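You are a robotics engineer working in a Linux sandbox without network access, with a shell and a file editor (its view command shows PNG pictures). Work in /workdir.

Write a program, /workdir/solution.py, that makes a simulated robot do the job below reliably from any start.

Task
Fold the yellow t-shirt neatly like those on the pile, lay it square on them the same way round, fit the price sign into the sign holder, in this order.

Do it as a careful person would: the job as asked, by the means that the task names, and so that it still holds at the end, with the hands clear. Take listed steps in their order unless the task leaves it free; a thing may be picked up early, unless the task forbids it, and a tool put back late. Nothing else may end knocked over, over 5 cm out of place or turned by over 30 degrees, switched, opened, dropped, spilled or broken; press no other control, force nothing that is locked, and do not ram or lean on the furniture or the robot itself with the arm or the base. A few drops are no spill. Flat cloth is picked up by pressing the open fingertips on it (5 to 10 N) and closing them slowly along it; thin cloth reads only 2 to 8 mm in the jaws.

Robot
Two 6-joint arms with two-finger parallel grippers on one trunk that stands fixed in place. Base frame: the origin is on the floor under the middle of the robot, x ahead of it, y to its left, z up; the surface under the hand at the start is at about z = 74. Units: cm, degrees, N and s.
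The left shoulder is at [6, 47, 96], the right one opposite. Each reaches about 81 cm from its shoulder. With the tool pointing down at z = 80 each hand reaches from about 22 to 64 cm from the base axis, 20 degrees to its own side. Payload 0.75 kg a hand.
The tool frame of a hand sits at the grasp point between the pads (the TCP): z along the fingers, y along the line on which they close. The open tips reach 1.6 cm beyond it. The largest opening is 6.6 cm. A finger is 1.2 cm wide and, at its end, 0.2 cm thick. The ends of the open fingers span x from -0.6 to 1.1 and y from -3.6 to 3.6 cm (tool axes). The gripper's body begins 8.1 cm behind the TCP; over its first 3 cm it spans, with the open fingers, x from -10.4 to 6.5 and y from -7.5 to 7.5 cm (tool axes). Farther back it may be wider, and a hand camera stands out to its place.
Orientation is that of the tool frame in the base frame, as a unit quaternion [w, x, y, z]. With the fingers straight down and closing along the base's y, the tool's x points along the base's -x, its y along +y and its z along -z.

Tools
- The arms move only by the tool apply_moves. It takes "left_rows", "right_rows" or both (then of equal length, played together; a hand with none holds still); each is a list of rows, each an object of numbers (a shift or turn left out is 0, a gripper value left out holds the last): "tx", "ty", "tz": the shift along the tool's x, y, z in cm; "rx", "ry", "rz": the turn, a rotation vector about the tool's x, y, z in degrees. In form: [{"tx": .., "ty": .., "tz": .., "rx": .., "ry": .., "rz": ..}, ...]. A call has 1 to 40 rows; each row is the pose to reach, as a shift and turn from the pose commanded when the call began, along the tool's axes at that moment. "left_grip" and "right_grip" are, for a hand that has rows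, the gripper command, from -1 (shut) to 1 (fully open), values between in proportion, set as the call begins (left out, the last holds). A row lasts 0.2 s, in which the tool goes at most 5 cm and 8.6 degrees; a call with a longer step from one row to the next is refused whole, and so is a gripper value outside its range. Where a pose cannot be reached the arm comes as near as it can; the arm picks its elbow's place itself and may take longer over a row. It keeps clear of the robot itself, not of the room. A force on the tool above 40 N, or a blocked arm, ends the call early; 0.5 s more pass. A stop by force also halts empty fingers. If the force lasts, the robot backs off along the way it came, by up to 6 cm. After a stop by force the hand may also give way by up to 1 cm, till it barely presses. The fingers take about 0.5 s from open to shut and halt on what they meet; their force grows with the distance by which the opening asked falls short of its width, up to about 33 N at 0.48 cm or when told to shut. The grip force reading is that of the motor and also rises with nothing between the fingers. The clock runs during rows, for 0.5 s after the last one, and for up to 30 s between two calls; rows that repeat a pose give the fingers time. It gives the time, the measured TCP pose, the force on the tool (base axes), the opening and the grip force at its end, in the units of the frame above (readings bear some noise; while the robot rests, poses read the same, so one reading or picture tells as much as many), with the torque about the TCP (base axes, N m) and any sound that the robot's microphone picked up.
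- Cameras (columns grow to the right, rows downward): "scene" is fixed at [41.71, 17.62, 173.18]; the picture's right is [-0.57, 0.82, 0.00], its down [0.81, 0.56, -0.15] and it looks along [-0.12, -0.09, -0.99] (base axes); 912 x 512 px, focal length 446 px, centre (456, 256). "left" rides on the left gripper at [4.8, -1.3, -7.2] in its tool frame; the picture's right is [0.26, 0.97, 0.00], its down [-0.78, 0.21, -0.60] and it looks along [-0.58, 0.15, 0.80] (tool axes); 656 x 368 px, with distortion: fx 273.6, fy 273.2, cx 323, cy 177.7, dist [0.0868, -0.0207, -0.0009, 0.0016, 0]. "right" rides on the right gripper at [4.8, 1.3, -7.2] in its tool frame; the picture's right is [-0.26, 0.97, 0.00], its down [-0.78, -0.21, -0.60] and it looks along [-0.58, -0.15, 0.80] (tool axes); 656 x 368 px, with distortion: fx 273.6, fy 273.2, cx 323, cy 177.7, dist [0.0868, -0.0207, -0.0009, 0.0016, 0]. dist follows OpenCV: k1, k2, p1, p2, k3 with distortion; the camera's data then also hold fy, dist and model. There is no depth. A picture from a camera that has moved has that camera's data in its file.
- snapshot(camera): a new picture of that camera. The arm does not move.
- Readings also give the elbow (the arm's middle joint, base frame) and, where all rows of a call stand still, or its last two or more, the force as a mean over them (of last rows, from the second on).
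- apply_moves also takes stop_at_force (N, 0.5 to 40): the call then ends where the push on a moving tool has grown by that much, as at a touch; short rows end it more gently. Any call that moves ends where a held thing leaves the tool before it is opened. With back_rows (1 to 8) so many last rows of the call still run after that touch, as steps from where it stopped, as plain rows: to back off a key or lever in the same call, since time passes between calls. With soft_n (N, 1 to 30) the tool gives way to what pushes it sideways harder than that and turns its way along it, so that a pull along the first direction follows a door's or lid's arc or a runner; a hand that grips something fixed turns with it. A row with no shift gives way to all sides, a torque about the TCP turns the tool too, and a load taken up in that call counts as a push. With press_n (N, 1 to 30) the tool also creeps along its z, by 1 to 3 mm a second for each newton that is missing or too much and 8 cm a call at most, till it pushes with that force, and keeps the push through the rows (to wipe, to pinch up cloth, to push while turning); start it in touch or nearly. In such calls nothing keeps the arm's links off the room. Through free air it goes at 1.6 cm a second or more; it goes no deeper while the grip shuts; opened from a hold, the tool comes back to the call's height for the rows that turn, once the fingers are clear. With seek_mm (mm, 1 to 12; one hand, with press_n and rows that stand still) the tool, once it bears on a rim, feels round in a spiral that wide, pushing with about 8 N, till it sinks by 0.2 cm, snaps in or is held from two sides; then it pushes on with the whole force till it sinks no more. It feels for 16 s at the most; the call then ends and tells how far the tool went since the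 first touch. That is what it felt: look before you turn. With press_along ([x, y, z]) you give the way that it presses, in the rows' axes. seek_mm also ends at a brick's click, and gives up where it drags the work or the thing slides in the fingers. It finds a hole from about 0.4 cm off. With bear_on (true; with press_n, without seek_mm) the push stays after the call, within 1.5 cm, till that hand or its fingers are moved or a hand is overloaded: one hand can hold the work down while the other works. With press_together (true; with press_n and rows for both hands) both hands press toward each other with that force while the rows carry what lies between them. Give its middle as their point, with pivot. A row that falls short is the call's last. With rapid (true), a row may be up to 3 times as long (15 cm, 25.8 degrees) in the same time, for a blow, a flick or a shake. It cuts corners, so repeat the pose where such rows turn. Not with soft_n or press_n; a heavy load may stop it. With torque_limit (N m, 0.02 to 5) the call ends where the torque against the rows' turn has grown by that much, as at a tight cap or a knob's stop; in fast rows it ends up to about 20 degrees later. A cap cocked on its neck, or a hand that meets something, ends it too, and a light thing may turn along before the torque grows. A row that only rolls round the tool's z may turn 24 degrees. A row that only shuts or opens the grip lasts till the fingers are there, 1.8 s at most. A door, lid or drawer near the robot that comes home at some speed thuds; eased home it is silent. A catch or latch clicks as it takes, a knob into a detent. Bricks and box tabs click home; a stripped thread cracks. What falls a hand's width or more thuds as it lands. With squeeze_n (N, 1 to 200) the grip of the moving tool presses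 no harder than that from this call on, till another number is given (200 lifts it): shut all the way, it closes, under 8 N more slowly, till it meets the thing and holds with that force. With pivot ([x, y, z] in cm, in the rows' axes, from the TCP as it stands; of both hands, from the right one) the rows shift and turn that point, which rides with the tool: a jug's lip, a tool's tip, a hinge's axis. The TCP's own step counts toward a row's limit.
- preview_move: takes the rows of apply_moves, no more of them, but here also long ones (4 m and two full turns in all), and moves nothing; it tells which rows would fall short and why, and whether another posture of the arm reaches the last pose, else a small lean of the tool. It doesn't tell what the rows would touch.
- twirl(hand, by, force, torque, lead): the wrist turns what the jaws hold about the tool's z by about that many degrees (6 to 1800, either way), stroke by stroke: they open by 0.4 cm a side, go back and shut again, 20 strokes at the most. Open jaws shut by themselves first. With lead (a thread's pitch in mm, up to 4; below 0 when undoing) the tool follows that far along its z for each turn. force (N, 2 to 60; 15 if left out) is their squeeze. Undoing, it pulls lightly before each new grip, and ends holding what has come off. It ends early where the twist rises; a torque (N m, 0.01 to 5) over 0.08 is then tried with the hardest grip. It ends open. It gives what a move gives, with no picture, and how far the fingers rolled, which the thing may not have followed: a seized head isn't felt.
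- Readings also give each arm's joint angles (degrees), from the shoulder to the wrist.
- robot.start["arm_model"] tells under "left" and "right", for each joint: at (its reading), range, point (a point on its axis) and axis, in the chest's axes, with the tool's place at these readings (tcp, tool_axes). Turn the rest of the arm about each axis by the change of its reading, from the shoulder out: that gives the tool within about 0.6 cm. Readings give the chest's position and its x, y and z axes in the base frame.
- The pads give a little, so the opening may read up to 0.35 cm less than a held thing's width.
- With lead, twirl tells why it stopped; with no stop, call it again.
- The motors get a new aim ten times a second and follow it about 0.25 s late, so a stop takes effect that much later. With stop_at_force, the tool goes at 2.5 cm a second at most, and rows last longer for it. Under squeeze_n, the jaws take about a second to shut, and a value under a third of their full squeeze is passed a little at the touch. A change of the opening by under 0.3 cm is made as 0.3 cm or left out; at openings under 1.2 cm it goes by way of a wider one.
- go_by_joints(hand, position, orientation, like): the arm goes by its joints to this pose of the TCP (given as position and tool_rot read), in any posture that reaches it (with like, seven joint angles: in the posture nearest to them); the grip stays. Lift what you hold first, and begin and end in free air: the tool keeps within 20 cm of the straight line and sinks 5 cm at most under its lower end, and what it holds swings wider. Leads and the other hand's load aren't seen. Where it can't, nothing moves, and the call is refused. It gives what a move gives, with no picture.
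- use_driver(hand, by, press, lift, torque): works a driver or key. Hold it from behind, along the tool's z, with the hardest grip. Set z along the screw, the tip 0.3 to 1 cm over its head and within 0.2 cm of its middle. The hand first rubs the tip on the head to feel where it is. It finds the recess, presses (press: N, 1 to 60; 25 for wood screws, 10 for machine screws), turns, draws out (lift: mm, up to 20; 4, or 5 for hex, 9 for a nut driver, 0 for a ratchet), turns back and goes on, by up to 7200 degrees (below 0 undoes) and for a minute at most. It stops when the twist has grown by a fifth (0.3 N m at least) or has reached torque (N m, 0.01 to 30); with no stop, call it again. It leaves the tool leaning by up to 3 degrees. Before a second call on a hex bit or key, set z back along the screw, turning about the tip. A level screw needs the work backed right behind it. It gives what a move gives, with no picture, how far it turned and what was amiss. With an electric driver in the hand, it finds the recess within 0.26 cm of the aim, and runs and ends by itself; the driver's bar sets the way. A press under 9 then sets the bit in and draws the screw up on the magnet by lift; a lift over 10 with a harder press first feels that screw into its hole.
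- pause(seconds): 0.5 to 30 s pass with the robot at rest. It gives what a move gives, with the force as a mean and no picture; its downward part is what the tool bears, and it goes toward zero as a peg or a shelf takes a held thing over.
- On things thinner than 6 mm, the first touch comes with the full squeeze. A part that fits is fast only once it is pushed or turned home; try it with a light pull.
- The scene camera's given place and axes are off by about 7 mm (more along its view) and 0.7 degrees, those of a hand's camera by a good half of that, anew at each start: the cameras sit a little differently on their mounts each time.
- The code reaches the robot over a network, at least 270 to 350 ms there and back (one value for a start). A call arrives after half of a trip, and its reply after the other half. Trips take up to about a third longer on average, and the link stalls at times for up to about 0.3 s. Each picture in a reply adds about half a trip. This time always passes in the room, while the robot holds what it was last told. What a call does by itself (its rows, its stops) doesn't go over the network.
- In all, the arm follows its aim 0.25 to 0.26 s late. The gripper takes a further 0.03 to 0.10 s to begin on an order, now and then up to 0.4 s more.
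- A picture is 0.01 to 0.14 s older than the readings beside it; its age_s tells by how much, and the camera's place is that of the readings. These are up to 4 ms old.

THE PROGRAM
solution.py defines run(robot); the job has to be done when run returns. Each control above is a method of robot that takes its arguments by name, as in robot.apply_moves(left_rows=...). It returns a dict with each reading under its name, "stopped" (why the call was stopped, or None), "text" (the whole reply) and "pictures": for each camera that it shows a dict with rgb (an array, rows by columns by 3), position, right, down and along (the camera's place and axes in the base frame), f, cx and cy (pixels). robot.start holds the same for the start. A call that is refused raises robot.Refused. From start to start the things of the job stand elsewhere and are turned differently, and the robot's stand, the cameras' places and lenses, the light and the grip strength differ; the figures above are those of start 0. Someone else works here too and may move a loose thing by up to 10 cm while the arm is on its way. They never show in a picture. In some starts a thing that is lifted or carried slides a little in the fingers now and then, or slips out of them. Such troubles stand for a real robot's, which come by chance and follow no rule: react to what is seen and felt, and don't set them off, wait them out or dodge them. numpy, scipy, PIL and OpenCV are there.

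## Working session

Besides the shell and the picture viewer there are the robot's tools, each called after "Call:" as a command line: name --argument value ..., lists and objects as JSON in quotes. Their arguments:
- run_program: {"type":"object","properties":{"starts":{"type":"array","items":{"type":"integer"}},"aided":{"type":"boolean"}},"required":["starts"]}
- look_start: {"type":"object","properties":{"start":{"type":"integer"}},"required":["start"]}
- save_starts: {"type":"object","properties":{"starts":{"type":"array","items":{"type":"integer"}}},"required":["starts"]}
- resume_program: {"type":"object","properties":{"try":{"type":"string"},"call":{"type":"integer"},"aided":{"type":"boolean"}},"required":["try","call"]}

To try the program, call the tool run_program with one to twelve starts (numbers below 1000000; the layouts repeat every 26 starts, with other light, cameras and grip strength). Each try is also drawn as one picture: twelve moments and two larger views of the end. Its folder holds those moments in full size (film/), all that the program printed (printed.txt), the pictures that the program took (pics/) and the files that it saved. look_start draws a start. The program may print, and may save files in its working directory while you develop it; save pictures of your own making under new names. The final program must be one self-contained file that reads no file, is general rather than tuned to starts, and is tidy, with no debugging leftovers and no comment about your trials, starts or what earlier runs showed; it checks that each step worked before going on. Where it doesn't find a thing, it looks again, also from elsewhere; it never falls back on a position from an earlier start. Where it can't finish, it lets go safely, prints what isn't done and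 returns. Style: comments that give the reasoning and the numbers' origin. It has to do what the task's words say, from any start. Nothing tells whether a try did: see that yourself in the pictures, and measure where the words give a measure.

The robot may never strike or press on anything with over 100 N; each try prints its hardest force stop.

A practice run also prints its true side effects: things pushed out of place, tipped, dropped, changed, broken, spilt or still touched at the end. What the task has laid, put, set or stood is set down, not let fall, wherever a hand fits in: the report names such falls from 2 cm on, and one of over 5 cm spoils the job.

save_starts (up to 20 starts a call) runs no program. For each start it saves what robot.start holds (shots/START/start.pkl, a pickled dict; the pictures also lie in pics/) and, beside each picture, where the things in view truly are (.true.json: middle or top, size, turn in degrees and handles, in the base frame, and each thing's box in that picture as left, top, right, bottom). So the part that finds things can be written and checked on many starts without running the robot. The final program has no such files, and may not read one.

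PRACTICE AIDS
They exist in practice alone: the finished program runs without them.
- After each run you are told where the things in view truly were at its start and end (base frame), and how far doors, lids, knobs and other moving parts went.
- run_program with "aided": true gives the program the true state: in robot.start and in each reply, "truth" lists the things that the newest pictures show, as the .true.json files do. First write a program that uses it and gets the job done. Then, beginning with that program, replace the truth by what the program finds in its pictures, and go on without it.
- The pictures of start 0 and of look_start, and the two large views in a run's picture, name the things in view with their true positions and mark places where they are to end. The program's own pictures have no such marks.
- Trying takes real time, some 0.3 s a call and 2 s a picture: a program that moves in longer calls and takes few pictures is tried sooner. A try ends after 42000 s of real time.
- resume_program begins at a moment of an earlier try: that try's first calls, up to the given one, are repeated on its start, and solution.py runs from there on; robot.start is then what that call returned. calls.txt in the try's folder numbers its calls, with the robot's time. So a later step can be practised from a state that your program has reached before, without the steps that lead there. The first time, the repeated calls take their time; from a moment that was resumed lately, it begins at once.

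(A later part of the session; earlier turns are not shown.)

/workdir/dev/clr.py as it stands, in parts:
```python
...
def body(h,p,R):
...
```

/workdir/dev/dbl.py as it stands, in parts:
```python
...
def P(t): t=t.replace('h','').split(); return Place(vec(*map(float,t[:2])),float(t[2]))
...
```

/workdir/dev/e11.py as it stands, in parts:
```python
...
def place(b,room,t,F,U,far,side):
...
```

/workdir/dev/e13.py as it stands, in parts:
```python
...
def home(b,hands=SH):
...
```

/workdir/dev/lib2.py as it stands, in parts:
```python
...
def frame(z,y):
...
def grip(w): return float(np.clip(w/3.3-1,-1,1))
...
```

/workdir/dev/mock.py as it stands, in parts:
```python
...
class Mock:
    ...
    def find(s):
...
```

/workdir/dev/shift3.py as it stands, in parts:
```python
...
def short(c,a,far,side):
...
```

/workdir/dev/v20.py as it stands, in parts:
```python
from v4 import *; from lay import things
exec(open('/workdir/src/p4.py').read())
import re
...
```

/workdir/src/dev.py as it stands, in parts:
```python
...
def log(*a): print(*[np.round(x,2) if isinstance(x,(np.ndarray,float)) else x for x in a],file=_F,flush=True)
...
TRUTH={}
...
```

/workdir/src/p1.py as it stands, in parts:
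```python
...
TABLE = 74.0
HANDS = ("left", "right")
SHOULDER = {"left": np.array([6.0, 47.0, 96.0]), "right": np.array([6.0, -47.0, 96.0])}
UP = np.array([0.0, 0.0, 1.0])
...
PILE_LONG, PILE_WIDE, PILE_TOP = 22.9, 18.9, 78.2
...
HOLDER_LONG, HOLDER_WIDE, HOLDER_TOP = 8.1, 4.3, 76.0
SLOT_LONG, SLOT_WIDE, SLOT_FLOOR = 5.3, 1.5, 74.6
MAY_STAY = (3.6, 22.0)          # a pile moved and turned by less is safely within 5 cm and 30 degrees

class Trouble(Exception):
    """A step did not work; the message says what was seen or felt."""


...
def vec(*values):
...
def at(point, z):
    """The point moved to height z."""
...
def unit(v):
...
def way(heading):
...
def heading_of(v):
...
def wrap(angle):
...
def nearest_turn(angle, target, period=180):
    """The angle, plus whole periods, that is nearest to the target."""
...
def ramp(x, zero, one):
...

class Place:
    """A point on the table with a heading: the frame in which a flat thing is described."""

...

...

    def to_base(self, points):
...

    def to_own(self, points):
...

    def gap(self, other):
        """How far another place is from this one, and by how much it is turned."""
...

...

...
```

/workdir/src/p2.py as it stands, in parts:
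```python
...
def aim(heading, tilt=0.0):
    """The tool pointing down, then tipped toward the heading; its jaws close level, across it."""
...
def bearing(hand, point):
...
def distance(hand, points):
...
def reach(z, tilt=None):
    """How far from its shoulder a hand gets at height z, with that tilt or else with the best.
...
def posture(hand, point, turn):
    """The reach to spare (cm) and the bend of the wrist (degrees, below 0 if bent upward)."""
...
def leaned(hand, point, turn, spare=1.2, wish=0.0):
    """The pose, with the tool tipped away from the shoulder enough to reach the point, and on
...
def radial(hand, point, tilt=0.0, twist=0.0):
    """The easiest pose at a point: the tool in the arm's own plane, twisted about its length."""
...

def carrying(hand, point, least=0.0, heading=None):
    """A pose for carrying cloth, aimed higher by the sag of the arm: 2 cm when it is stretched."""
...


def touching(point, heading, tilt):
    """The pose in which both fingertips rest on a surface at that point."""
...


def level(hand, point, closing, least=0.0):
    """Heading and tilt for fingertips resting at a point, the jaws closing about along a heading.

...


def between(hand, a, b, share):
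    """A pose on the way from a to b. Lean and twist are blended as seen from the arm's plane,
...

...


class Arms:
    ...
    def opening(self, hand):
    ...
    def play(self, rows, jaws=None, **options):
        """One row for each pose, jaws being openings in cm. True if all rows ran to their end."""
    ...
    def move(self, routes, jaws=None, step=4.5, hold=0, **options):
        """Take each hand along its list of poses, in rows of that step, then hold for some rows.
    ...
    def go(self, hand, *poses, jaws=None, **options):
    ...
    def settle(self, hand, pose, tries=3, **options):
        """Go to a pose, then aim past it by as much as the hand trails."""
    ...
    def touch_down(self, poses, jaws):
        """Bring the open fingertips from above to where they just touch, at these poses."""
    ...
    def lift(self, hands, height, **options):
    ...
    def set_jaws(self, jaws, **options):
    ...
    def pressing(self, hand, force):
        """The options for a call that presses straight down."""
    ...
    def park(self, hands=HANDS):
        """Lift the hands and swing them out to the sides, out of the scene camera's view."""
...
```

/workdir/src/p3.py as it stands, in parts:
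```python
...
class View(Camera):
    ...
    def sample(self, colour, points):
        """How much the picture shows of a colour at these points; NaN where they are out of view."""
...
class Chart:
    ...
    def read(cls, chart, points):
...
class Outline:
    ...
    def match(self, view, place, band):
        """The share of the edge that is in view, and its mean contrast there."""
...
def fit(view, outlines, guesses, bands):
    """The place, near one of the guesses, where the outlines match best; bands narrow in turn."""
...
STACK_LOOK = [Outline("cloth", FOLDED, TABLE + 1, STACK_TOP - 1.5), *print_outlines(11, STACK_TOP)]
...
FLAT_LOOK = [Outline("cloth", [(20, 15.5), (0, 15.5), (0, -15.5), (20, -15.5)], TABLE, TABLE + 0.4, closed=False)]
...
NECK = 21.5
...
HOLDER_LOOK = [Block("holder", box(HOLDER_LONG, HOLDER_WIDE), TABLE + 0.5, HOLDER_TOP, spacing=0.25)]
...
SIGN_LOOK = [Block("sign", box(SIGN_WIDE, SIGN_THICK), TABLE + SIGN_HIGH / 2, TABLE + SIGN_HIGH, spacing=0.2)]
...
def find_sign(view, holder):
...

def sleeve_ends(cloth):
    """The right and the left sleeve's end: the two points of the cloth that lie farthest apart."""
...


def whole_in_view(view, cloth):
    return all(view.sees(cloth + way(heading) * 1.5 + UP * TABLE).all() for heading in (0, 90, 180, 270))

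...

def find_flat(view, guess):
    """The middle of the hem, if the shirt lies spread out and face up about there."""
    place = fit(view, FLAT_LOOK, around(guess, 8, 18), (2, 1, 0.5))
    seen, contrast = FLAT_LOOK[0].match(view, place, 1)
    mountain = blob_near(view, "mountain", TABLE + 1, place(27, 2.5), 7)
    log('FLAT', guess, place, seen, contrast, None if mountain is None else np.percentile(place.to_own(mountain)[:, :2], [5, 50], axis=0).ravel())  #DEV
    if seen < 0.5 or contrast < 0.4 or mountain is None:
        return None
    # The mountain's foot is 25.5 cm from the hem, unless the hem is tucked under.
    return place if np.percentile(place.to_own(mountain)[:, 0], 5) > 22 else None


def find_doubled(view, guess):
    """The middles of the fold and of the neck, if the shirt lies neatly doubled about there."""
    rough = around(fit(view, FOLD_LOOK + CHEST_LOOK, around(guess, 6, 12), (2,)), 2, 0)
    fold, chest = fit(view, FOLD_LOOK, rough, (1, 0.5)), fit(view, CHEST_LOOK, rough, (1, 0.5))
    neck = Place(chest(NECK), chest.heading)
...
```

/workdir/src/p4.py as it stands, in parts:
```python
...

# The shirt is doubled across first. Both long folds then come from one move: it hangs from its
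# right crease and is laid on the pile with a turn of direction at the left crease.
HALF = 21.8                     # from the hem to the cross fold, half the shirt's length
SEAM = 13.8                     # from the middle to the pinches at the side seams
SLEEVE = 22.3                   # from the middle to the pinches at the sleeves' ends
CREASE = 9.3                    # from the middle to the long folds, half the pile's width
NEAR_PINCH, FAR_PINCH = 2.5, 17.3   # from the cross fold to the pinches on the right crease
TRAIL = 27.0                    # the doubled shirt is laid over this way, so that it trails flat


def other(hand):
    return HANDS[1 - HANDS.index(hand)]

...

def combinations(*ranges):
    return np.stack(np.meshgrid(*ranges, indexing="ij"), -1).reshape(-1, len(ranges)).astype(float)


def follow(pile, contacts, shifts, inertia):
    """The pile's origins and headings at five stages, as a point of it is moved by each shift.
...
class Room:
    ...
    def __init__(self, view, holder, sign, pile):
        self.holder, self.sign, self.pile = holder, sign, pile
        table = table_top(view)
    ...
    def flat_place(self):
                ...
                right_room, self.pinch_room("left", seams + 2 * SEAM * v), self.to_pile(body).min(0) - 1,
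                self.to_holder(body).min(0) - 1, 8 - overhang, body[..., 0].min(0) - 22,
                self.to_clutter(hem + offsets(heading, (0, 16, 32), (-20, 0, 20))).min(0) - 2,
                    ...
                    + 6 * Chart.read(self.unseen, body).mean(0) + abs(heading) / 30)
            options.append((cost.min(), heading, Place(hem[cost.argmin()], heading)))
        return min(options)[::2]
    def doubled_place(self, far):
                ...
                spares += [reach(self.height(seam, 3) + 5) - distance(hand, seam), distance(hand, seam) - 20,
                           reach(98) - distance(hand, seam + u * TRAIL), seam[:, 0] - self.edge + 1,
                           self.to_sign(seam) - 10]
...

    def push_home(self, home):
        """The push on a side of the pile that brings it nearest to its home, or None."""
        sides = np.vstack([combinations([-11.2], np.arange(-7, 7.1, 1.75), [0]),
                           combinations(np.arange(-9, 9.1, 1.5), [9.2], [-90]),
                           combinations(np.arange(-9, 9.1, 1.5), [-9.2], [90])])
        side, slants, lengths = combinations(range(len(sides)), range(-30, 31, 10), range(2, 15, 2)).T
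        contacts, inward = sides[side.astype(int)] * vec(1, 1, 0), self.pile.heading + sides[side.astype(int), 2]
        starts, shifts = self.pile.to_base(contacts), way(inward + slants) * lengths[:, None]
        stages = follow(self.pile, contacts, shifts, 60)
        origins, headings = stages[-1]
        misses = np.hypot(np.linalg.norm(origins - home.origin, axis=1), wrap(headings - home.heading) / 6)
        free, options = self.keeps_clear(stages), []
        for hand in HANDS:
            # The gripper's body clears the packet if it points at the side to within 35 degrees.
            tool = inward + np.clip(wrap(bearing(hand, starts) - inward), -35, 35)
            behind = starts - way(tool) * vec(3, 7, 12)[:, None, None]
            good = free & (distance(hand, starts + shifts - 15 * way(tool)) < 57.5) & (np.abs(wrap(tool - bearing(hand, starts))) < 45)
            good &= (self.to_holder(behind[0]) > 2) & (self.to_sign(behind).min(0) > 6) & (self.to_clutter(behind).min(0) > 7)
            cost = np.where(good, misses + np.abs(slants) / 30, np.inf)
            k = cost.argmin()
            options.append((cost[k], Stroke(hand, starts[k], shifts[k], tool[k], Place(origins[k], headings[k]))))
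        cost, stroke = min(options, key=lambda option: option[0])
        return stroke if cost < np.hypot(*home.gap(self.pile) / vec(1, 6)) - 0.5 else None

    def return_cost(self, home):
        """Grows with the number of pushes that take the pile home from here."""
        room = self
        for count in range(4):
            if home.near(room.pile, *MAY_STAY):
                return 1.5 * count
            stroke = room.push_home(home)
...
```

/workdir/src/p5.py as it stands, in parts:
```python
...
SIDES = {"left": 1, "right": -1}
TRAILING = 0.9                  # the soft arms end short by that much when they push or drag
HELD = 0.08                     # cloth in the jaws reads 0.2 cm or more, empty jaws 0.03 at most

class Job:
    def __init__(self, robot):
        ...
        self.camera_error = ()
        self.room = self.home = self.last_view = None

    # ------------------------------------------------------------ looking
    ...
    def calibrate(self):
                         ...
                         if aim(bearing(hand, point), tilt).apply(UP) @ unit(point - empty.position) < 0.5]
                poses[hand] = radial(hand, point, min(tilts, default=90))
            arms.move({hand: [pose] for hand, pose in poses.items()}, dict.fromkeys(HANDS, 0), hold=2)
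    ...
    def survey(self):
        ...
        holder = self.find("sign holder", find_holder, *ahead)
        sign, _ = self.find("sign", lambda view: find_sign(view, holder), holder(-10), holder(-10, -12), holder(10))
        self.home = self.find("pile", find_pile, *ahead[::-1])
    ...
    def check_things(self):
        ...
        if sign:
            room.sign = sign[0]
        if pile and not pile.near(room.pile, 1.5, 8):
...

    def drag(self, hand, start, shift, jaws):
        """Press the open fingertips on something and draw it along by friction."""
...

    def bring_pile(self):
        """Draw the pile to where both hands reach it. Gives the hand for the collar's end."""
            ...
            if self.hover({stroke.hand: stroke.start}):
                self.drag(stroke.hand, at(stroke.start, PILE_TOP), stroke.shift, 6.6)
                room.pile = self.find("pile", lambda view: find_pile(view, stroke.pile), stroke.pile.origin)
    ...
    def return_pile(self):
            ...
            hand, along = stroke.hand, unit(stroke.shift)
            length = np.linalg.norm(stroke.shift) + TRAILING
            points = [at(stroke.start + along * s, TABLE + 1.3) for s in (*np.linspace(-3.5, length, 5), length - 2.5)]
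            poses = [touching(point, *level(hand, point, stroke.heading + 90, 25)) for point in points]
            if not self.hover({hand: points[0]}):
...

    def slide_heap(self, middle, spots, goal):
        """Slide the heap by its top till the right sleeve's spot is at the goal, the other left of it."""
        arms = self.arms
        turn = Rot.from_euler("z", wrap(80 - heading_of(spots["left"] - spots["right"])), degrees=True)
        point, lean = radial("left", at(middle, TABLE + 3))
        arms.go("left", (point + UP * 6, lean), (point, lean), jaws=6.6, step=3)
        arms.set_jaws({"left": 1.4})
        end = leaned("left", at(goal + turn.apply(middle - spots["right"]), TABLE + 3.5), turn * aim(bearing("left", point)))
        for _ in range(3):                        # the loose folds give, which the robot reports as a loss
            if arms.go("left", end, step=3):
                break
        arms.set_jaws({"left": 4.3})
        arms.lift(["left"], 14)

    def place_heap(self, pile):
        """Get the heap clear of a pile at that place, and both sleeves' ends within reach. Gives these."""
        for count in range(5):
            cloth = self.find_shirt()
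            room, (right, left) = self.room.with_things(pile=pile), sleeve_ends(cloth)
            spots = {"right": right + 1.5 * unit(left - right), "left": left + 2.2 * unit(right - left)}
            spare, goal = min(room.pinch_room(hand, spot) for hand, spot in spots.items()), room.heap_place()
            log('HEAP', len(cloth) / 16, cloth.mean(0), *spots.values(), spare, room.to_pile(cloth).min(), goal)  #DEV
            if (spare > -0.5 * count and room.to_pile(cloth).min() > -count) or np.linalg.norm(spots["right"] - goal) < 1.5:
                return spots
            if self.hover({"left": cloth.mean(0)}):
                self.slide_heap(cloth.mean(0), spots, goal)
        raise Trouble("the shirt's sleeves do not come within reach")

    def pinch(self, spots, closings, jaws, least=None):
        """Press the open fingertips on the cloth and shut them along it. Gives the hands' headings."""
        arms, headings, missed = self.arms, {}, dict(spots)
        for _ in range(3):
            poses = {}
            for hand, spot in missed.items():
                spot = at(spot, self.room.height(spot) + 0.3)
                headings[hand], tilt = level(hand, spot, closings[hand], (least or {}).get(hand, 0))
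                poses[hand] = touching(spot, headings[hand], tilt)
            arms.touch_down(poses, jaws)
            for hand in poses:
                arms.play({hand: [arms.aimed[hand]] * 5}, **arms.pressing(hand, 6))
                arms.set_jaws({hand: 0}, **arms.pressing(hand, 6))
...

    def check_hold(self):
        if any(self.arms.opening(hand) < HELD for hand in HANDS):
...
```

View /workdir/view/a.jpg

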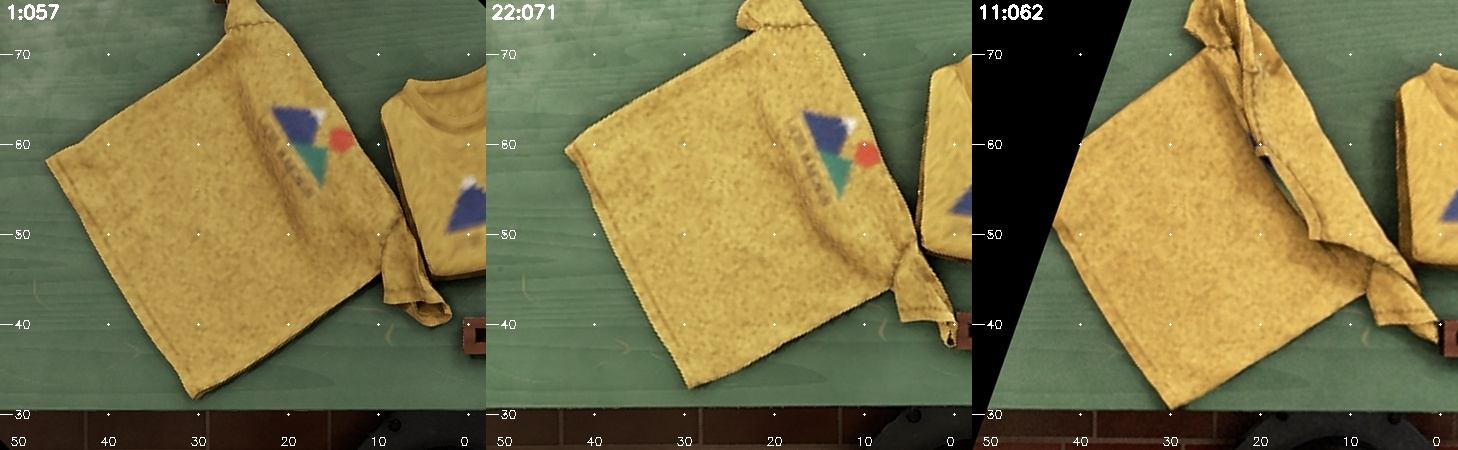

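```bash
cd /workdir; for n in 24 14 5 19 9; do echo == $n; grep slide_heap runs/028_start$n/log.txt | head -5 | cut -c1-220; done; sed -n 1,12p runs/028_start12/log.txt | cut -c1-200
```

```text
== 24
[21 slide_heap t=42.5 w=81] l [50.2 36.8 77.4] e[0.1 0.1 0.4] F[-1  0  6] o6.56 g0.1 q[94  0 50  0] 
[22 slide_heap t=44.7 w=169] l [50.1 36.8 77.1] e[-0.  -0.   0.1] F[ 1 -1  4] o1.24 g10.1 q[94  0 49  0] 
[23 slide_heap t=46.8 w=257] l [38.9 25.  76.7] e[ 0.1  0.5 -0.8] F[ 5 -1  4] o1.39 g4.1 q[108   0  43 -10] 
[24 slide_heap t=48.0 w=301] l [38.7 24.8 76.7] e[-0.1  0.3 -0.8] F[ 2 -1  1] o4.27 g0.1 q[109   0  43 -10] 
[25 slide_heap t=49.6 w=341] l [38.5 24.9 89.4] e[-0.4  0.4 -2.1] F[ 0  2 -2] o4.28 g0.0 q[102   0  65 -10] 
== 14
[22 slide_heap t=41.3 w=75] l [51.8 30.6 77.3] e[-0.   0.1  0.3] F[0 0 6] o6.6 g0.0 q[84 -1 54  0] 
[23 slide_heap t=43.5 w=165] l [51.6 30.5 76.8] e[-0.2  0.  -0.2] F[0 1 4] o1.52 g2.5 q[84 -1 54  0] 
[24 slide_heap t=45.1 w=235] l [42.2 24.4 76.5] e[-0.1  0.4 -1. ] F[ 5 -2  4] o1.33 g4.2 q[101  -1  47  -8] 
[25 slide_heap t=46.3 w=270] l [42.  24.3 76.6] e[-0.3  0.3 -1. ] F[3 0 0] o4.32 g0.1 q[101  -1  46  -8] 
[26 slide_heap t=48.0 w=307] l [41.8 24.4 89.4] e[-0.5  0.3 -2.1] F[ 0  0 -2] o4.33 g0.1 q[94 -1 68 -8] 
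== 5
[25 slide_heap t=43.7 w=73] l [53.5 39.8 77.2] e[-0.1  0.1  0.2] F[0 1 6] o6.61 g0.2 q[86  0 54  0] 
[26 slide_heap t=46.4 w=192] l [53.4 39.8 77. ] e[-0.1  0.1  0. ] F[1 0 7] o1.54 g10.2 q[86  0 53  0] 
[27 slide_heap t=49.8 w=365] l [43.3 24.5 76.8] e[ 0.1  0.6 -0.6] F[4 1 7] o1.47 g5.7 q[ 99   0  48 -43] 
[28 slide_heap t=51.5 w=437] l [43.3 24.5 76.9] e[ 0.2  0.7 -0.6] F[ 2 -1  5] o4.23 g0.0 q[ 98   0  48 -43] 
[29 slide_heap t=53.1 w=483] l [42.8 24.2 89.4] e[-0.3  0.4 -2.1] F[ 0  0 -2] o4.27 g0.1 q[ 92   0  69 -44] 
== 19
[21 slide_heap t=43.7 w=76] l [60.5 17.5 77.3] e[-0.   0.1  0.3] F[-1  1  7] o6.61 g0.1 q[42  0 65  0] 
[22 slide_heap t=45.9 w=171] l [60.6 17.5 77.2] e[0.  0.1 0.2] F[ 1 -1  6] o1.59 g8.4 q[42  0 65  0] 
[23 slide_heap t=48.0 w=283] l [44.4 23.3 76.9] e[ 0.4 -0.  -0.6] F[ 6 -2  8] o1.51 g8.0 q[ 95   1  49 -34] 
[24 slide_heap t=49.4 w=349] l [43.9 23.3 76.8] e[-0.1 -0.1 -0.7] F[ 2 -3  9] o4.26 g0.1 q[ 96   1  49 -34] 
[25 slide_heap t=51.0 w=394] l [43.6 23.4 89.1] e[-0.4  0.1 -2.4] F[ 0  0 -3] o4.32 g0.1 q[ 89   1  70 -34] 
== 9
[26 slide_heap t=50.5 w=81] l [62.6 34.  77.2] e[-0.   0.   0.2] F[-5  2  8] o6.58 g0.0 q[43  0 75  0] 
[27 slide_heap t=52.9 w=197] l [62.7 33.8 77.1] e[ 0.  -0.2  0.1] F[-2  0  9] o1.68 g14.3 q[44  0 75  0] 
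[28 slide_heap t=56.2 w=367] l [41.6 24.4 77. ] e[ 0.4  0.5 -0.5] F[ 6 -1  7] o1.5 g8.0 q[102  -1  46 -45] 
[29 slide_heap t=57.9 w=426] l [41.6 24.4 77. ] e[ 0.5  0.5 -0.5] F[0 0 2] o4.28 g0.1 q[103  -1  45 -45] 
[30 slide_heap t=59.6 w=471] l [40.7 24.3 89.6] e[-0.5  0.3 -1.9] F[ 0  0 -3] o4.3 g0.1 q[ 97  -1  67 -45] 
[1 park t=2.7 w=2] l [ 32.4  62.1 109.3] e[ 0.4  0.1 -0.7] F[2 2 3] o6.61 g0.1 q[94  0 97  0] 
[2 park t=5.5 w=5] r [ 32.4 -62.1 109.2] e[ 0.4 -0.1 -0.8] F[ 4 -2  2] o6.61 g0.0 q[94  0 97  0] 
  snap 3 scene ('own', [[49.0, 27.2, 74.2], [56.0, 28.6, 74.2], [61.5, 17.6, 74.1], [51.9, 35.9, 74.1]], [64.8, 25.3, 74.5], 84.4)
[4 calibrate t=11.1 w=11] l [ 47.3  17.  102.8] e[-0.3  0.4 -1.2] F[-2  2  0] o0.0 g26.0 q[113   2   7  -2] | r [ 47.3  -3.6 102.7] e[-0.2 -0.2 -1.3] F[-3 -5 -1] o0.0 g24.4 q[71  0 47  0] 
  snap 5 scene ('own', [[49.0, 27.2, 74.2], [56.0, 28.6, 74.2], [61.5, 17.6, 74.1], [51.9, 35.9, 74.1]], [64.8, 25.3, 74.5], 84.4) ([62.5, -2.7], 22.0) ([62.2, -2.5], 20.0)
[6 calibrate t=13.5 w=14] l [ 35.9  16.4 102.6] e[ 0.4 -0.2 -1.3] F[ 4 -2  0] o0.0 g26.0 q[123   0  20   0] | r [ 35.7  -3.4 101.8] e[ 0.2 -0.  -2.2] F[3 5 0] o0.0 g24.1 q[87  0 47  0] 
  snap 7 scene ('own', [[49.0, 27.2, 74.2], [56.0, 28.6, 74.2], [61.5, 17.6, 74.1], [51.9, 35.9, 74.1]], [64.8, 25.3, 74.5], 84.4) ([62.5, -2.7], 22.0) ([62.2, -2.5], 20.0)
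[8 calibrate t=16.8 w=17] l [33.1 14.4 93.8] e[ 0.1 -0.1 -0.2] F[ 1 -2  3] o0.0 g25.5 q[148   0 -65   0] | r [32.8 -5.5 93.9] e[-0.2 -0.  -0.1] F[0 1 2] o0.0 g24.2 q[133   1 -57   0] 
  snap 9 scene ('own', [[49.0, 27.2, 74.2], [56.0, 28.6, 74.2], [61.5, 17.6, 74.1], [51.9, 35.9, 74.1]], [64.8, 25.3, 74.5], 84.4) ([62.5, -2.7], 22.0) ([62.2, -2.5], 20.0)
[10 calibrate t=19.3 w=20] l [45.  14.9 93.6] e[ 0.   0.4 -0.4] F[-3  1  2] o0.0 g25.6 q[131  -1 -56   0] | r [44.6 -5.9 93.3] e[-0.3 -0.4 -0.7] F[-4 -2  2] o0.0 g24.5 q[117   0 -49   0] 
  snap 11 scene ('own', [[49.0, 27.2, 74.2], [56.0, 28.6, 74.2], [61.5, 17.6, 74.1], [51.9, 35.9, 74.1]], [64.8, 25.3, 74.5], 84.4) ([62.5, -2.7], 22.0) ([62.2, -2.5], 20.0)
CAL 8 [-0.11  0.23 -0.9 ] [ 0.45 -0.05 -0.3 ] [-0.86  2.78  0.03 -0.1 ] [-0.23  0.85 -0.    0.05]
```

```bash
cd /workdir
python3 - <<'E'
def sub(f,old,new,cnt=1):
    s=open(f).read(); assert s.count(old)>=1,(f,old); open(f,'w').write(s.replace(old,new))
def between(f,a,b,new):
    s=open(f).read(); i=s.index(a); j=s.index(b,i) if b else len(s); open(f,'w').write(s[:i]+new+s[j:])
p2,p3,p4,p5=[f'src/p{i}.py' for i in (2,3,4,5)]
between(p2,'def carrying(','def touching(','''def carrying(hand, point, tilt=0.0, twist=0.0):
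    """A pose for carrying cloth, aimed higher by the sag of the arm: 2 cm when it is stretched."""
    return radial(hand, point + UP * 2 * ramp(distance(hand, point), 50, 78), tilt, np.clip(twist, -110, 110))


''')
between(p2,'def level(','def between(','''def level(hand, point, heading, least=0.0):
    """Heading and tilt for fingertips resting at a point, as near as can be to the heading wished
    for or its opposite. Beyond 50 degrees of tilt the hand's camera would touch the surface."""
    outward, options = bearing(hand, point), []
    for heading in np.linspace(nearest_turn(heading, outward), outward, 9):
        for tilt in np.arange(least, 48, 2.5):
            spare, bend = posture(hand, *touching(point, heading, tilt))
            if spare >= 1 and abs(bend) > 12:
                return heading, tilt
            options.append((spare, heading, tilt))
    return max(options)[1:]


''')
# vision
between(p3,'def sleeve_ends(','def whole_in_view(','''def sleeve_ends(cloth, skew=0.0):
    """The right and the left sleeve's end: the two points of the cloth that lie farthest apart.

    With a skew, the right one is the outermost in a direction turned by that angle.
    """
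    hull = cloth[cv2.convexHull(cloth[:, :2].astype(np.float32), returnPoints=False).ravel()]
    gaps = np.linalg.norm(hull[:, None] - hull, axis=-1)
    right, left = sorted(hull[list(np.unravel_index(gaps.argmax(), gaps.shape))], key=lambda end: end[1])
    return hull[(hull @ way(heading_of(right - left) + skew)).argmax()], left


''')
between(p3,'def find_flat(','def find_doubled(','''def find_flat(view, guess):
    """The middle of the line for the cross fold, if the shirt lies spread out about there."""
    hem = fit(view, FLAT_LOOK, around(Place(guess(-HALF), guess.heading), 8, 18), (2, 1, 0.5))
    seen, contrast = FLAT_LOOK[0].match(view, hem, 1)
    mountain = blob_near(view, "mountain", TABLE + 1, hem(27, 2.5), 7)
    covered = np.nanmean(view.sample("table", hem.to_base(combinations((8, 16, 24, 27), range(-10, 11, 5), [TABLE]))) < 0.5)
    log('FLAT', guess, hem, seen, contrast, covered, None if mountain is None else np.percentile(hem.to_own(mountain)[:, :2], [5, 50], axis=0).ravel())  #DEV
    if seen < 0.5 or contrast < 0.5 or covered < 0.9:
        return None
    # The mountain's foot is 25.5 cm from the hem, unless the hem is tucked under. The shoulders,
    # which were not held up, may lie flopped over it.
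    tucked = 0.0 if mountain is None else 25.5 - np.percentile(hem.to_own(mountain)[:, 0], 5)
    return Place(hem(HALF - tucked * (tucked > 1.5)), hem.heading)


''')
sub(p4,'''def combinations(*ranges):
    return np.stack(np.meshgrid(*ranges, indexing="ij"), -1).reshape(-1, len(ranges)).astype(float)


''','')
sub('src/p1.py','''class Place:''','''def combinations(*ranges):
    return np.stack(np.meshgrid(*ranges, indexing="ij"), -1).reshape(-1, len(ranges)).astype(float)


class Place:''')
between(p4,'# The shirt is doubled across first.','def other(','')
sub('src/p1.py','''

class Trouble''','''
# The shirt is doubled across first. Both long folds then come from one move: it hangs from its
# right crease and is laid on the pile with a turn of direction at the left crease.
HALF = 22.0                     # from the hem to the cross fold, half the shirt's length
SEAM = 13.8                     # from the middle to the pinches at the side seams
SLEEVE = 22.3                   # from the middle to the pinches at the sleeves' ends
CREASE = 9.3                    # from the middle to the long folds, half the pile's width
NEAR_PINCH, FAR_PINCH = 2.4, 16.3   # from the cross fold; the hem, underneath, ends at about 20
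TRAIL = 29.0                    # the doubled shirt is laid over this way, so that it trails flat


class Trouble''')
sub(p4,'8 - overhang, body[..., 0].min(0) - 22,','8 - overhang, hem[:, 0] - self.edge - 3, body[..., 0].min(0) - 22,')
sub(p4,'reach(98) - distance(hand, seam + u * TRAIL)','reach(108) - distance(hand, seam + u * TRAIL)')
between(p4,'    def push_home(','    def return_cost(','''    def push_home(self, home):
        """The push on a side of the pile that brings it nearest to its home, or None.

        The fingers slide along a side with little friction, so pushes are square to it and short.
        """
        normals, asides, lengths = combinations((0, -90, 90), np.arange(-6, 6.1, 1), range(2, 8)).T
        inward, levers = self.pile.heading + normals, way(normals + 90) * asides[:, None]
        starts = self.pile.to_base(levers - way(normals) * vec(PILE_LONG, PILE_WIDE, 0) / 2)
        shifts = way(inward) * lengths[:, None]
        stages = follow(self.pile, levers, shifts, 75)
        origins, headings = stages[-1]
        misses = np.hypot(np.linalg.norm(origins - home.origin, axis=1), wrap(headings - home.heading) / 6)
        free, options = self.keeps_clear(stages), []
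        for hand in HANDS:
            # The gripper's body clears the packet if it points at the side to within 35 degrees.
            tool = inward + np.clip(wrap(bearing(hand, starts) - inward), -35, 35)
            behind = starts - way(tool) * vec(3, 7, 12)[:, None, None]
            good = free & (distance(hand, starts + shifts - 15 * way(tool)) < 57.5) & (np.abs(wrap(tool - bearing(hand, starts))) < 45)
            good &= (self.to_holder(behind[0]) > 1.5) & (self.to_sign(behind).min(0) > 6) & (self.to_clutter(behind).min(0) > 7)
            cost = np.where(good, misses + np.abs(asides) / 10, np.inf)
            k = cost.argmin()
            options.append((cost[k], Stroke(hand, starts[k], shifts[k], tool[k], Place(origins[k], headings[k]))))
        cost, stroke = min(options, key=lambda option: option[0])
        return stroke if cost < np.hypot(*home.gap(self.pile) / vec(1, 6)) - 0.3 else None

''')
sub(p4,'''        for count in range(4):
            if home.near(room.pile, *MAY_STAY):
                return 1.5 * count''','''        for count in range(5):
            if home.near(room.pile, *MAY_STAY):
                return 1.2 * count''')
sub(p4,'''            options.append((cost.min(), heading, Place(hem[cost.argmin()], heading)))''','''            options.append((cost.min(), heading, Place(hem[cost.argmin()], heading)))''')
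# job
sub(p5,'''TRAILING = 0.9                  # the soft arms end short by that much when they push or drag
''','''# For the lay on the pile, by the hand at the collar's end: the twists that keep the grippers apart.
LAY_TWISTS = {"left": {"left": 30, "right": 60}, "right": {"left": -45, "right": 0}}
''')
sub(p5,'poses[hand] = radial(hand, point, min(tilts, default=90))','poses[hand] = leaned(hand, point, aim(bearing(hand, point), min(tilts, default=90)))')
between(p5,'    def drag(','    def bring_pile(','''    def drag(self, hand, start, shift, turn, jaws):
        """Press the open fingertips on something and draw it along by friction, turning it."""
        arms, heading = self.arms, bearing(hand, start + shift / 2)
        steps = [(start + shift * share, heading + turn * (share - 0.5)) for share in np.linspace(0, 1, 7)]
        tilt = next((tilt for tilt in range(10, 47, 3) if all(posture(hand, *touching(*step, tilt))[0] > 1 for step in steps)), 47)
        poses = [touching(*step, tilt) for step in steps]
        arms.touch_down({hand: poses[0]}, jaws)
        arms.play({hand: [arms.aimed[hand]] * 6}, **arms.pressing(hand, 8))
        sunk = at(vec(0, 0), arms.aimed[hand][0][2] - poses[0][0][2])
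        late = arms.aimed[hand][0] - poses[0][0] - sunk
        arms.go(hand, *[(point + late + sunk, rotation) for point, rotation in poses[1:]], step=1, hold=1, **arms.pressing(hand, 8))
        arms.lift([hand], 8)

''')
sub(p5,'''        sunk = at(vec(0, 0), arms.aimed[hand][0][2] - poses[0][0][2])
        late = arms.aimed[hand][0] - poses[0][0] - sunk
        arms.go(hand, *[(point + late + sunk, rotation)''','''        off = arms.aimed[hand][0] - poses[0][0]
        arms.go(hand, *[(point + off, rotation)''')
sub(p5,'self.drag(stroke.hand, at(stroke.start, PILE_TOP), stroke.shift, 6.6)','self.drag(stroke.hand, at(stroke.start, PILE_TOP), stroke.shift, stroke.pile.heading - room.pile.heading, 6.6)')
sub(p5,'length = np.linalg.norm(stroke.shift) + TRAILING','length = np.linalg.norm(stroke.shift) + 0.5      # the soft arm ends about that short')
sub(p5,'level(hand, point, stroke.heading + 90, 25)','level(hand, point, stroke.heading, 25)')
between(p5,'    def slide_heap(','    def check_hold(','''    def slide_heap(self, middle, spots, goal):
        """Slide the heap by its top till the right sleeve's spot is at the goal, the other left of it."""
        arms = self.arms
        turn = Rot.from_euler("z", wrap(80 - heading_of(spots["left"] - spots["right"])), degrees=True)
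        point, lean = radial("left", at(middle, TABLE + 2.6))
        arms.go("left", (point + UP * 6, lean), (point, lean), jaws=6.6, step=3)
        arms.set_jaws({"left": 0})
        end = leaned("left", at(goal + turn.apply(middle - spots["right"]), TABLE + 3.5), turn * aim(bearing("left", point)))
        for _ in range(3):                        # the loose folds give, which the robot reports as a loss
            if arms.go("left", end, step=3):
                break
        arms.set_jaws({"left": 4.3})
        arms.lift(["left"], 14)

    def tow(self, spot, goal):
        """Draw a sleeve's end over the table with the left hand."""
        self.pinch({"left": spot}, {"left": bearing("left", spot)}, 4)
        turn = self.arms.aimed["left"][1]
        self.carry({"left": [leaned("left", at(point, TABLE + 3.5), turn) for point in (spot, goal)]}, step=2)
        self.release(["left"], 3)

    def place_heap(self, pile):
        """Get the heap clear of a pile at that place, and both sleeves' ends within reach. Gives these."""
        for count in range(5):
            cloth = self.find_shirt()
            # As first found, the right cuff stands open, and its top seems to stick out farthest.
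            room, (right, left) = self.room.with_things(pile=pile), sleeve_ends(cloth, 0 if self.heap_moved else -15)
            spots = {"right": right + 1.5 * unit(left - right), "left": left + 2.2 * unit(right - left)}
            spare, goal = min(room.pinch_room(hand, spot) for hand, spot in spots.items()), room.heap_place()
            miss = np.linalg.norm(spots["right"] - goal)
            log('HEAP', len(cloth) / 16, cloth.mean(0), *spots.values(), spare, room.to_pile(cloth).min(), goal)  #DEV
            spots = self.cheat(spots, cloth)  #DEV
            if (spare > -0.7 * count and room.to_pile(cloth).min() > -count) or miss < 2:
                return spots
            if self.heap_moved and room.pinch_room("left", spots["right"]) > -2 and miss < 16:
                if self.hover({"left": spots["right"]}):
                    self.tow(spots["right"], goal)
            elif self.hover({"left": cloth.mean(0)}):
                self.slide_heap(cloth.mean(0), spots, goal)
                self.heap_moved = True
        raise Trouble("the shirt's sleeves do not come within reach")

    def pinch(self, spots, headings, jaws):
        """Press the open fingertips on the cloth and shut them along it. Gives the hands' twists."""
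        arms, twists, missed = self.arms, {}, dict(spots)
        for _ in range(3):
            poses = {}
            for hand, spot in missed.items():
                spot = at(spot, self.room.height(spot) + 0.3)
                heading, tilt = level(hand, spot, headings[hand])
                poses[hand], twists[hand] = touching(spot, heading, tilt), heading - bearing(hand, spot)
            arms.touch_down(poses, jaws)
            for hand in poses:
                arms.play({hand: [arms.aimed[hand]] * 5}, **arms.pressing(hand, 6))
                arms.set_jaws({hand: 0}, **arms.pressing(hand, 6))
            # After a miss the fingers try again farther in.
            inward = spots.get("right", SHOULDER["left"]), spots.get("left", SHOULDER["left"])
            missed = {hand: spot + 1.2 * unit(at(inward[HANDS.index(hand)] - spot, 0))
                      for hand, spot in missed.items() if arms.opening(hand) < HELD}
            if not missed:
                return twists
        raise Trouble("the fingers get no hold of the cloth")

''')
sub(p5,'self.room = self.home = self.last_view = None','self.room = self.home = self.last_view = None\n        self.heap_moved = False')
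between(p5,'    def check_hold(',None,'''    def check_hold(self, hands=HANDS):
        if any(self.arms.opening(hand) < HELD for hand in hands):
            raise Trouble("the shirt slipped from the fingers")

    def carry(self, routes, **options):
        """Move the hands with the cloth in them."""
        self.arms.move(routes, dict.fromkeys(routes, 0), squeeze_n=200, **options)
        self.check_hold(routes)
        # The soft arms trail by up to 5 cm.
        if any(np.linalg.norm(self.arms.pose(hand)[0] - poses[-1][0]) > 7 for hand, poses in routes.items()):
            raise Trouble("the arms do not get through with the shirt")

    def release(self, hands, jaws):
        self.arms.set_jaws(dict.fromkeys(hands, jaws))
        self.arms.lift(hands, 9, step=3)

    def spread(self):
        """Hang the shirt by its sleeves' ends, shake it out and lay it down face up."""
        arms, room = self.arms, self.room
        for _ in range(4):
            spots = self.place_heap(room.pile)
            if self.hover(spots):
                break
        self.pinch(spots, dict.fromkeys(HANDS, heading_of(spots["left"] - spots["right"])), 4)
        # Hung slantwise at first, the shirt sheds what is draped over the line between the hands.
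        self.carry({"right": [radial("right", vec(42, 8, z), 15) for z in (84, 92, 99)],
                    "left": [radial("left", vec(44, 22, 110), 20), radial("left", vec(43, 19, 125), 50),
                             radial("left", vec(42, 16, 139), 84)]}, hold=2)
        arms.play({hand: [leaned(hand, point + vec(dx, 0, 0), turn) for dx in (4, 6, 2, -3, -6, -2, 3, 6, 2, 0, 0, 0)]
                   for hand, (point, turn) in arms.aimed.items()}, rapid=True)
        self.check_hold()
        _, hem = room.flat_place()
        log('FLAT PLAN', hem)  #DEV

        def pose(hand, along, z):
            point = hem(along, SLEEVE * SIDES[hand])
            return carrying(hand, at(point, max(z, room.height(point, 3) + 4)), 15)

        self.carry({"right": [radial("right", vec(40, 4, 108), 15), pose("right", 0, 115)],
                    "left": [radial("left", vec(50, 33, 132), 66), pose("left", 0, 115)]}, hold=3)
        # The hem, 33 cm under the hands, lands first; then they go ahead as fast as they sink.
        path = [(-3, 108), (-2, 106.5), (5, 103), (26, 83), (29, 80)]
        self.carry({hand: [pose(hand, *step) for step in path] for hand in HANDS}, step=3)
        self.release(HANDS, 4)
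        return Place(hem(HALF), hem.heading)

    def double(self, line, far):
        """Lift the shirt by its side seams, at that line across it, and lay it down doubled."""
        room = self.room
        for _ in range(4):
            line = self.search(lambda view: find_flat(view, line), line(-10))
            if line is None:
                raise Trouble("the shirt does not lie spread out")
            self.check_things()
            spots = {hand: line(0, SEAM * side) for hand, side in SIDES.items()}
            if self.hover(spots):
                break
        twists = self.pinch(spots, dict.fromkeys(HANDS, line.heading + 90), 3.5)
        _, fold = room.doubled_place(far)
        log('DOUBLED PLAN', fold)  #DEV

        def pose(hand, place, along, z):
            point = place(along, SEAM * SIDES[hand], z)
            if hand == "right":                   # at the end of its reach
                return carrying(hand, point, 15)
            turned = place.heading - line.heading - bearing(hand, point) + bearing(hand, spots[hand])
            return carrying(hand, point, 0, twists[hand] + turned)

        def routes(place, *path):
            return {hand: [pose(hand, place, *step) for step in path] for hand in HANDS}

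        near = room.height(np.array([fold(2, SEAM), fold(2, -SEAM)]), 3).max()
        beyond = room.height(np.array([fold(TRAIL - 2, left) for left in (-9, 0, 9)])).mean()
        # Both halves must hang free, although a rising arm trails by 5 cm.
        self.carry(routes(line, (3, 88), (6, 111)), step=3.5)
        self.carry(routes(fold, (TRAIL, 109)), step=3.5, hold=3)
        # The fold drops 1.5 cm behind the fingers.
        self.carry(routes(fold, (TRAIL, beyond + 24), (TRAIL - 8, beyond + 18), (4, near + 5), (1.5, near + 3.5)), step=2.5)
        self.release(HANDS, 3.5)
        return fold

    def lay(self, fold, far):
        """Hang the doubled shirt from its right crease and lay it on the pile in a Z."""
        room, near, twists = self.room, other(far), LAY_TWISTS[far]
        for _ in range(4):
            found = self.search(lambda view: find_doubled(view, fold), fold(11))
            if found is None:
                raise Trouble("the shirt does not lie neatly doubled")
            fold, neck = found
            self.check_things()
            spots = {near: fold(NEAR_PINCH, -CREASE), far: fold(FAR_PINCH, fold.to_own(neck(FAR_PINCH - NECK, -CREASE))[1])}
            if self.hover(spots):
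                break
        pile, line = room.pile, spots[far] - spots[near]
        # Each hand grips as nearly as it can the way that it will stand to the cloth over the pile.
        headings = {}
        for hand, spot in spots.items():
            twist = bearing(hand, pile.origin) + twists[hand] - pile.heading + fold.heading - bearing(hand, spot)
            headings[hand] = bearing(hand, spot) + np.clip(twist, -80, 80)
        pinched = self.pinch(spots, headings, 4)

        def routes(place, twists, *path):
            # The near hand lies flat, which keeps its body out of the other's way.
            return {near: [carrying(near, place(0, left, z), min(70, 2 * (z - 78)) if place is start else 70, twists[near]) for left, z in path],
                    far: [carrying(far, place(np.linalg.norm(line), left, z), 15, twists[far]) for left, z in path]}

        start = Place(spots[near], heading_of(line))
        self.carry(routes(start, pinched, (1, 86), (5, 100), (2, 116)), step=3.5)
        goal = Place(pile(NEAR_PINCH - fold.to_own(neck.origin)[0] / 2), pile.heading)
        self.carry(routes(goal, twists, (-5, 117)), step=3, hold=4)
        self.scene()  #DEV
        # The left sleeve and flap go down leftward, the front back over them, the right flap under it.
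        self.carry(routes(goal, twists, (-5.5, PILE_TOP + 34), (-1, PILE_TOP + 30), (11.3, PILE_TOP + 19), (-7, PILE_TOP + 5.5),
                          (-9.5, PILE_TOP + 4)), step=2.5, hold=1)
        self.release(HANDS, 2.5)
''')
E
cat > src/p6.py <<'E'

    # ------------------------------------------------------------ the sign

    def sign_grip(self, place):
        """The tool's turn for a sign at that place: in its plane, tipped just enough for the holder."""
        holder = self.room.holder
        tilt = next((tilt for tilt in range(0, 45, 5) if posture("right", holder(0, 0, 85), aim(holder.heading, tilt))[0] > 1), 45)
        return aim(nearest_turn(place.heading, holder.heading), tilt)

    def close_view(self, place):
        """The right hand's view of a place, from where its open fingers frame it."""
        turn = self.sign_grip(place)
        point = at(place.origin, 84.5) + 2 * unit(at(turn.apply([1, 0, 0]), 0))
        if np.linalg.norm(self.arms.pose("right")[0] - point) > 25:
            self.arms.go("right", leaned("right", at(point, 95), turn))
        self.arms.go("right", leaned("right", point + UP * 3, turn), jaws=6.6)
        self.arms.settle("right", (point, turn), tries=1, step=2, hold=1)
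        return self.hand_view("right")

    def refine(self, look, place):
        """A small thing's place as seen from close by, to a millimetre or two; None if it isn't there."""
        view = self.close_view(place)
        guesses = [Place(place(ahead, left), place.heading) for ahead in np.arange(-2, 2.1) for left in np.arange(-2, 2.1, 0.5)]
        found = fit(view, look, guesses, (0.6, 0.3, 0.15))
        seen, contrast = look[0].match(view, found, 0.3)
        log('REFINE', place, found, seen, contrast)  #DEV
        return found if seen > 0.5 and contrast > 0.4 else None

    def pick_sign(self):
        """Take the standing sign by its top. Gives its place, and its foot and turn in the tool's frame."""
        arms, room = self.arms, self.room
        for count in range(6):
            sign = self.refine(SIGN_LOOK, room.sign) if room.sign_stands else None
            if sign is not None:
                turn = self.sign_grip(sign)
                arms.settle("right", (sign(0, 0, 81.5), turn), tries=1, step=2, jaws=4)
                arms.go("right", (arms.aimed["right"][0] - UP * 3.1, turn), step=1.5)
                for _ in range(2):
                    arms.go("right", (arms.aimed["right"][0] + 0.8 * (sign(0, 0, 78.4) - arms.pose("right")[0]), turn), hold=1)
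                arms.set_jaws({"right": 0})
                if self.holds_sign():
                    point, turn = arms.pose("right")
                    upright = aim(heading_of(turn.apply([0, 1, 0])) - 90)
                    foot = sign(0, 0, TABLE) - point
                    foot -= upright.apply([0, 1, 0]) * (foot @ upright.apply([0, 1, 0]))     # the jaws centre it
                    return sign, turn.inv().apply(foot), turn.inv() * upright
                self.release(["right"], 5)
            self.find_sign_again()
        raise Trouble("the sign cannot be picked up")

    def holds_sign(self):
        return 0.7 < self.arms.opening("right") < 1.6

    def find_sign_again(self):
        room = self.room
        room.sign, room.sign_stands = self.find("sign", lambda view: find_sign(view, room.holder),
                                                room.sign.origin, room.holder(-10), room.holder(10))

    def sign_pose(self, place, z, grip, lean=Rot.identity()):
        """The tool's pose that puts the held sign's foot at that place and height."""
        foot, upright = grip
        turn = lean * aim(nearest_turn(place.heading, self.room.holder.heading)) * upright.inv()
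        return at(place.origin, z) - turn.apply(foot), turn

    def raise_sign(self):
        """Lift the sign just clear of the holder, so that it can't fall far."""
        point, turn = self.arms.aimed["right"]
        self.arms.go("right", (point + UP * 4.5, turn), step=2.5)

    def set_sign_down(self, place, grip):
        arms = self.arms
        arms.go("right", self.sign_pose(place, HOLDER_TOP + 2, grip), step=3)
        arms.settle("right", self.sign_pose(place, TABLE + 0.8, grip), tries=1, step=1.5)
        arms.play({"right": [arms.aimed["right"]] * 5}, **arms.pressing("right", 3))
        self.release(["right"], 5)

    def move_sign(self, place):
        """Stand the sign at another place on the table."""
        for _ in range(3):
            _, *grip = self.pick_sign()
            self.raise_sign()
            self.set_sign_down(place, grip)
            self.room.sign = place
            self.find_sign_again()
            if np.linalg.norm(self.room.sign.origin - place.origin) < 4:
                return

    def insert_sign(self, slot, grip):
        """Lead the sign into the slot by one corner, which finds it from half a slot's width off.
        True if it has sunk to the slot's floor."""
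        arms = self.arms

        def pose(ahead, left, z, lean):
            lean = Rot.from_rotvec(-lean * (10 * slot.left + 7 * slot.ahead), degrees=True)
            return self.sign_pose(Place(slot(ahead, left), slot.heading), z, grip, lean)

        arms.settle("right", pose(0.5, -0.6, HOLDER_TOP + 1.3, 1), tries=2, step=3)
        if not self.holds_sign():
            return False
        arms.play({"right": [arms.aimed["right"]] * 8}, **arms.pressing("right", 4))
        for ahead, left, lean in ((0.5, 0.7, 1), (-0.3, 0.4, 1), (0, 0, 0)):
            point, turn = pose(ahead, left, 0, lean)
            arms.go("right", (at(point, arms.aimed["right"][0][2]), turn), step=0.2, hold=4, **arms.pressing("right", 4))
        arms.play({"right": [arms.aimed["right"]] * 5}, **arms.pressing("right", 8))
        point, turn = arms.pose("right")
        log('FOOT', point + turn.apply(grip[0]))  #DEV
        return self.holds_sign() and (point + turn.apply(grip[0]))[2] < (SLOT_FLOOR + HOLDER_TOP) / 2

    def fit_sign(self):
        room = self.room
        for _ in range(4):
            slot = self.refine(HOLDER_LOOK, room.holder) or room.holder
            sign, *grip = self.pick_sign()
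            self.raise_sign()
            if self.insert_sign(slot, grip):
                self.release(["right"], 5)
                self.close_view(slot)  #DEV
                self.arms.park()
                return
            if self.holds_sign():
                self.raise_sign()
                self.set_sign_down(sign, grip)
            self.find_sign_again()
        raise Trouble("the sign does not go into its holder")
E
python3 - <<'E'
def sub(f,old,new):
    s=open(f).read(); assert old in s,(f,old); open(f,'w').write(s.replace(old,new))
sub('/workdir/src/p4.py','self.holder, self.sign, self.pile = holder, sign, pile','self.holder, (self.sign, self.sign_stands), self.pile = holder, sign, pile')
sub('/workdir/src/p5.py','sign, _ = self.find("sign"','sign = self.find("sign"')
sub('/workdir/src/p5.py','room.sign = sign[0]','room.sign, room.sign_stands = sign')
E
cat > mk.sh <<'E'
#!/bin/sh
cd /workdir; cat src/p1.py src/p2.py src/p3.py src/p4.py src/p5.py src/p6.py src/dev.py dev/$1.py > solution.py
E
cat > dev/e20.py <<'E'
def cheat(self,spots,cloth):
    t=TRUTH.get('yellow t-shirt')
    if not t: return spots
    o=np.array(t[0]['own_corners'])*vec(1,1,0); er,el=np.linalg.norm(spots['right']-o[2]),np.linalg.norm(spots['left']-o[3]); log('TIPS %.1f %.1f'%(er,el))
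    if np.linalg.norm(cloth.mean(0)-at(t[0]['centre'],0))>8: return spots
    if er>3.5: spots=dict(spots,right=o[2]+unit(o[3]-o[2])); log('CHEAT right')
    if el>3.5: spots=dict(spots,left=o[3]); log('CHEAT left')
    return spots
Job.cheat=cheat
def state(j,tag,P=None):
    v=next(j.views()); t=TRUTH['yellow t-shirt'][0]; log('STATE',tag,t)
    if P: log('   REL',P.to_own(np.array(t['own_corners']+[t['neck']]+t['corners']))[:,:2].ravel().round(1).tolist())
    return v
def main(robot):
    j=Job(robot); j.arms.park(); j.calibrate(); j.survey(); room=j.room
    cost,far,stroke=room.plan(j.home)
    if room.with_things(sign=room.sign_aside()).plan(j.home)[0]<cost-4:
        j.move_sign(room.sign_aside()); cost,far,stroke=room.plan(j.home)
    if stroke: j.place_heap(stroke.pile)
    far=j.bring_pile()
    try:
        hem=j.spread(); fold=j.double(hem,far); j.lay(fold,far)
        v=state(j,'laid',room.pile); log('STACK',room.pile,find_pile(v,room.pile,STACK_LOOK))
        j.return_pile(); log('END',room.pile,j.home)
    except Trouble as e:
        log('TROUBLE',e); print(e); j.arms.set_jaws(dict.fromkeys(HANDS,4))
    j.look_again() if 0 else None
    j.fit_sign()
E
./mk.sh e20; timeout 550 python3 dev/mock.py 3 15 19 23; tail -5 /tmp/mock/log.txt | cut -c1-250
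```

```text
EXC Trouble('the sign does not go into its holder')
3 ok 329.9 []
EXC Trouble('the sign does not go into its holder')
15 ok 332.7 ['REACH 72 right -0.3']
EXC Trouble('the sign cannot be picked up')
19 ok 220.1 []
EXC Trouble('the sign cannot be picked up')
23 ok 216.7 ['REACH 72 right -1.2']
                  ~~~~~~~~~~~~~~^^
  File "solution.py", line 1413, in pick_sign
    raise Trouble("the sign cannot be picked up")
Trouble: the sign cannot be picked up
```

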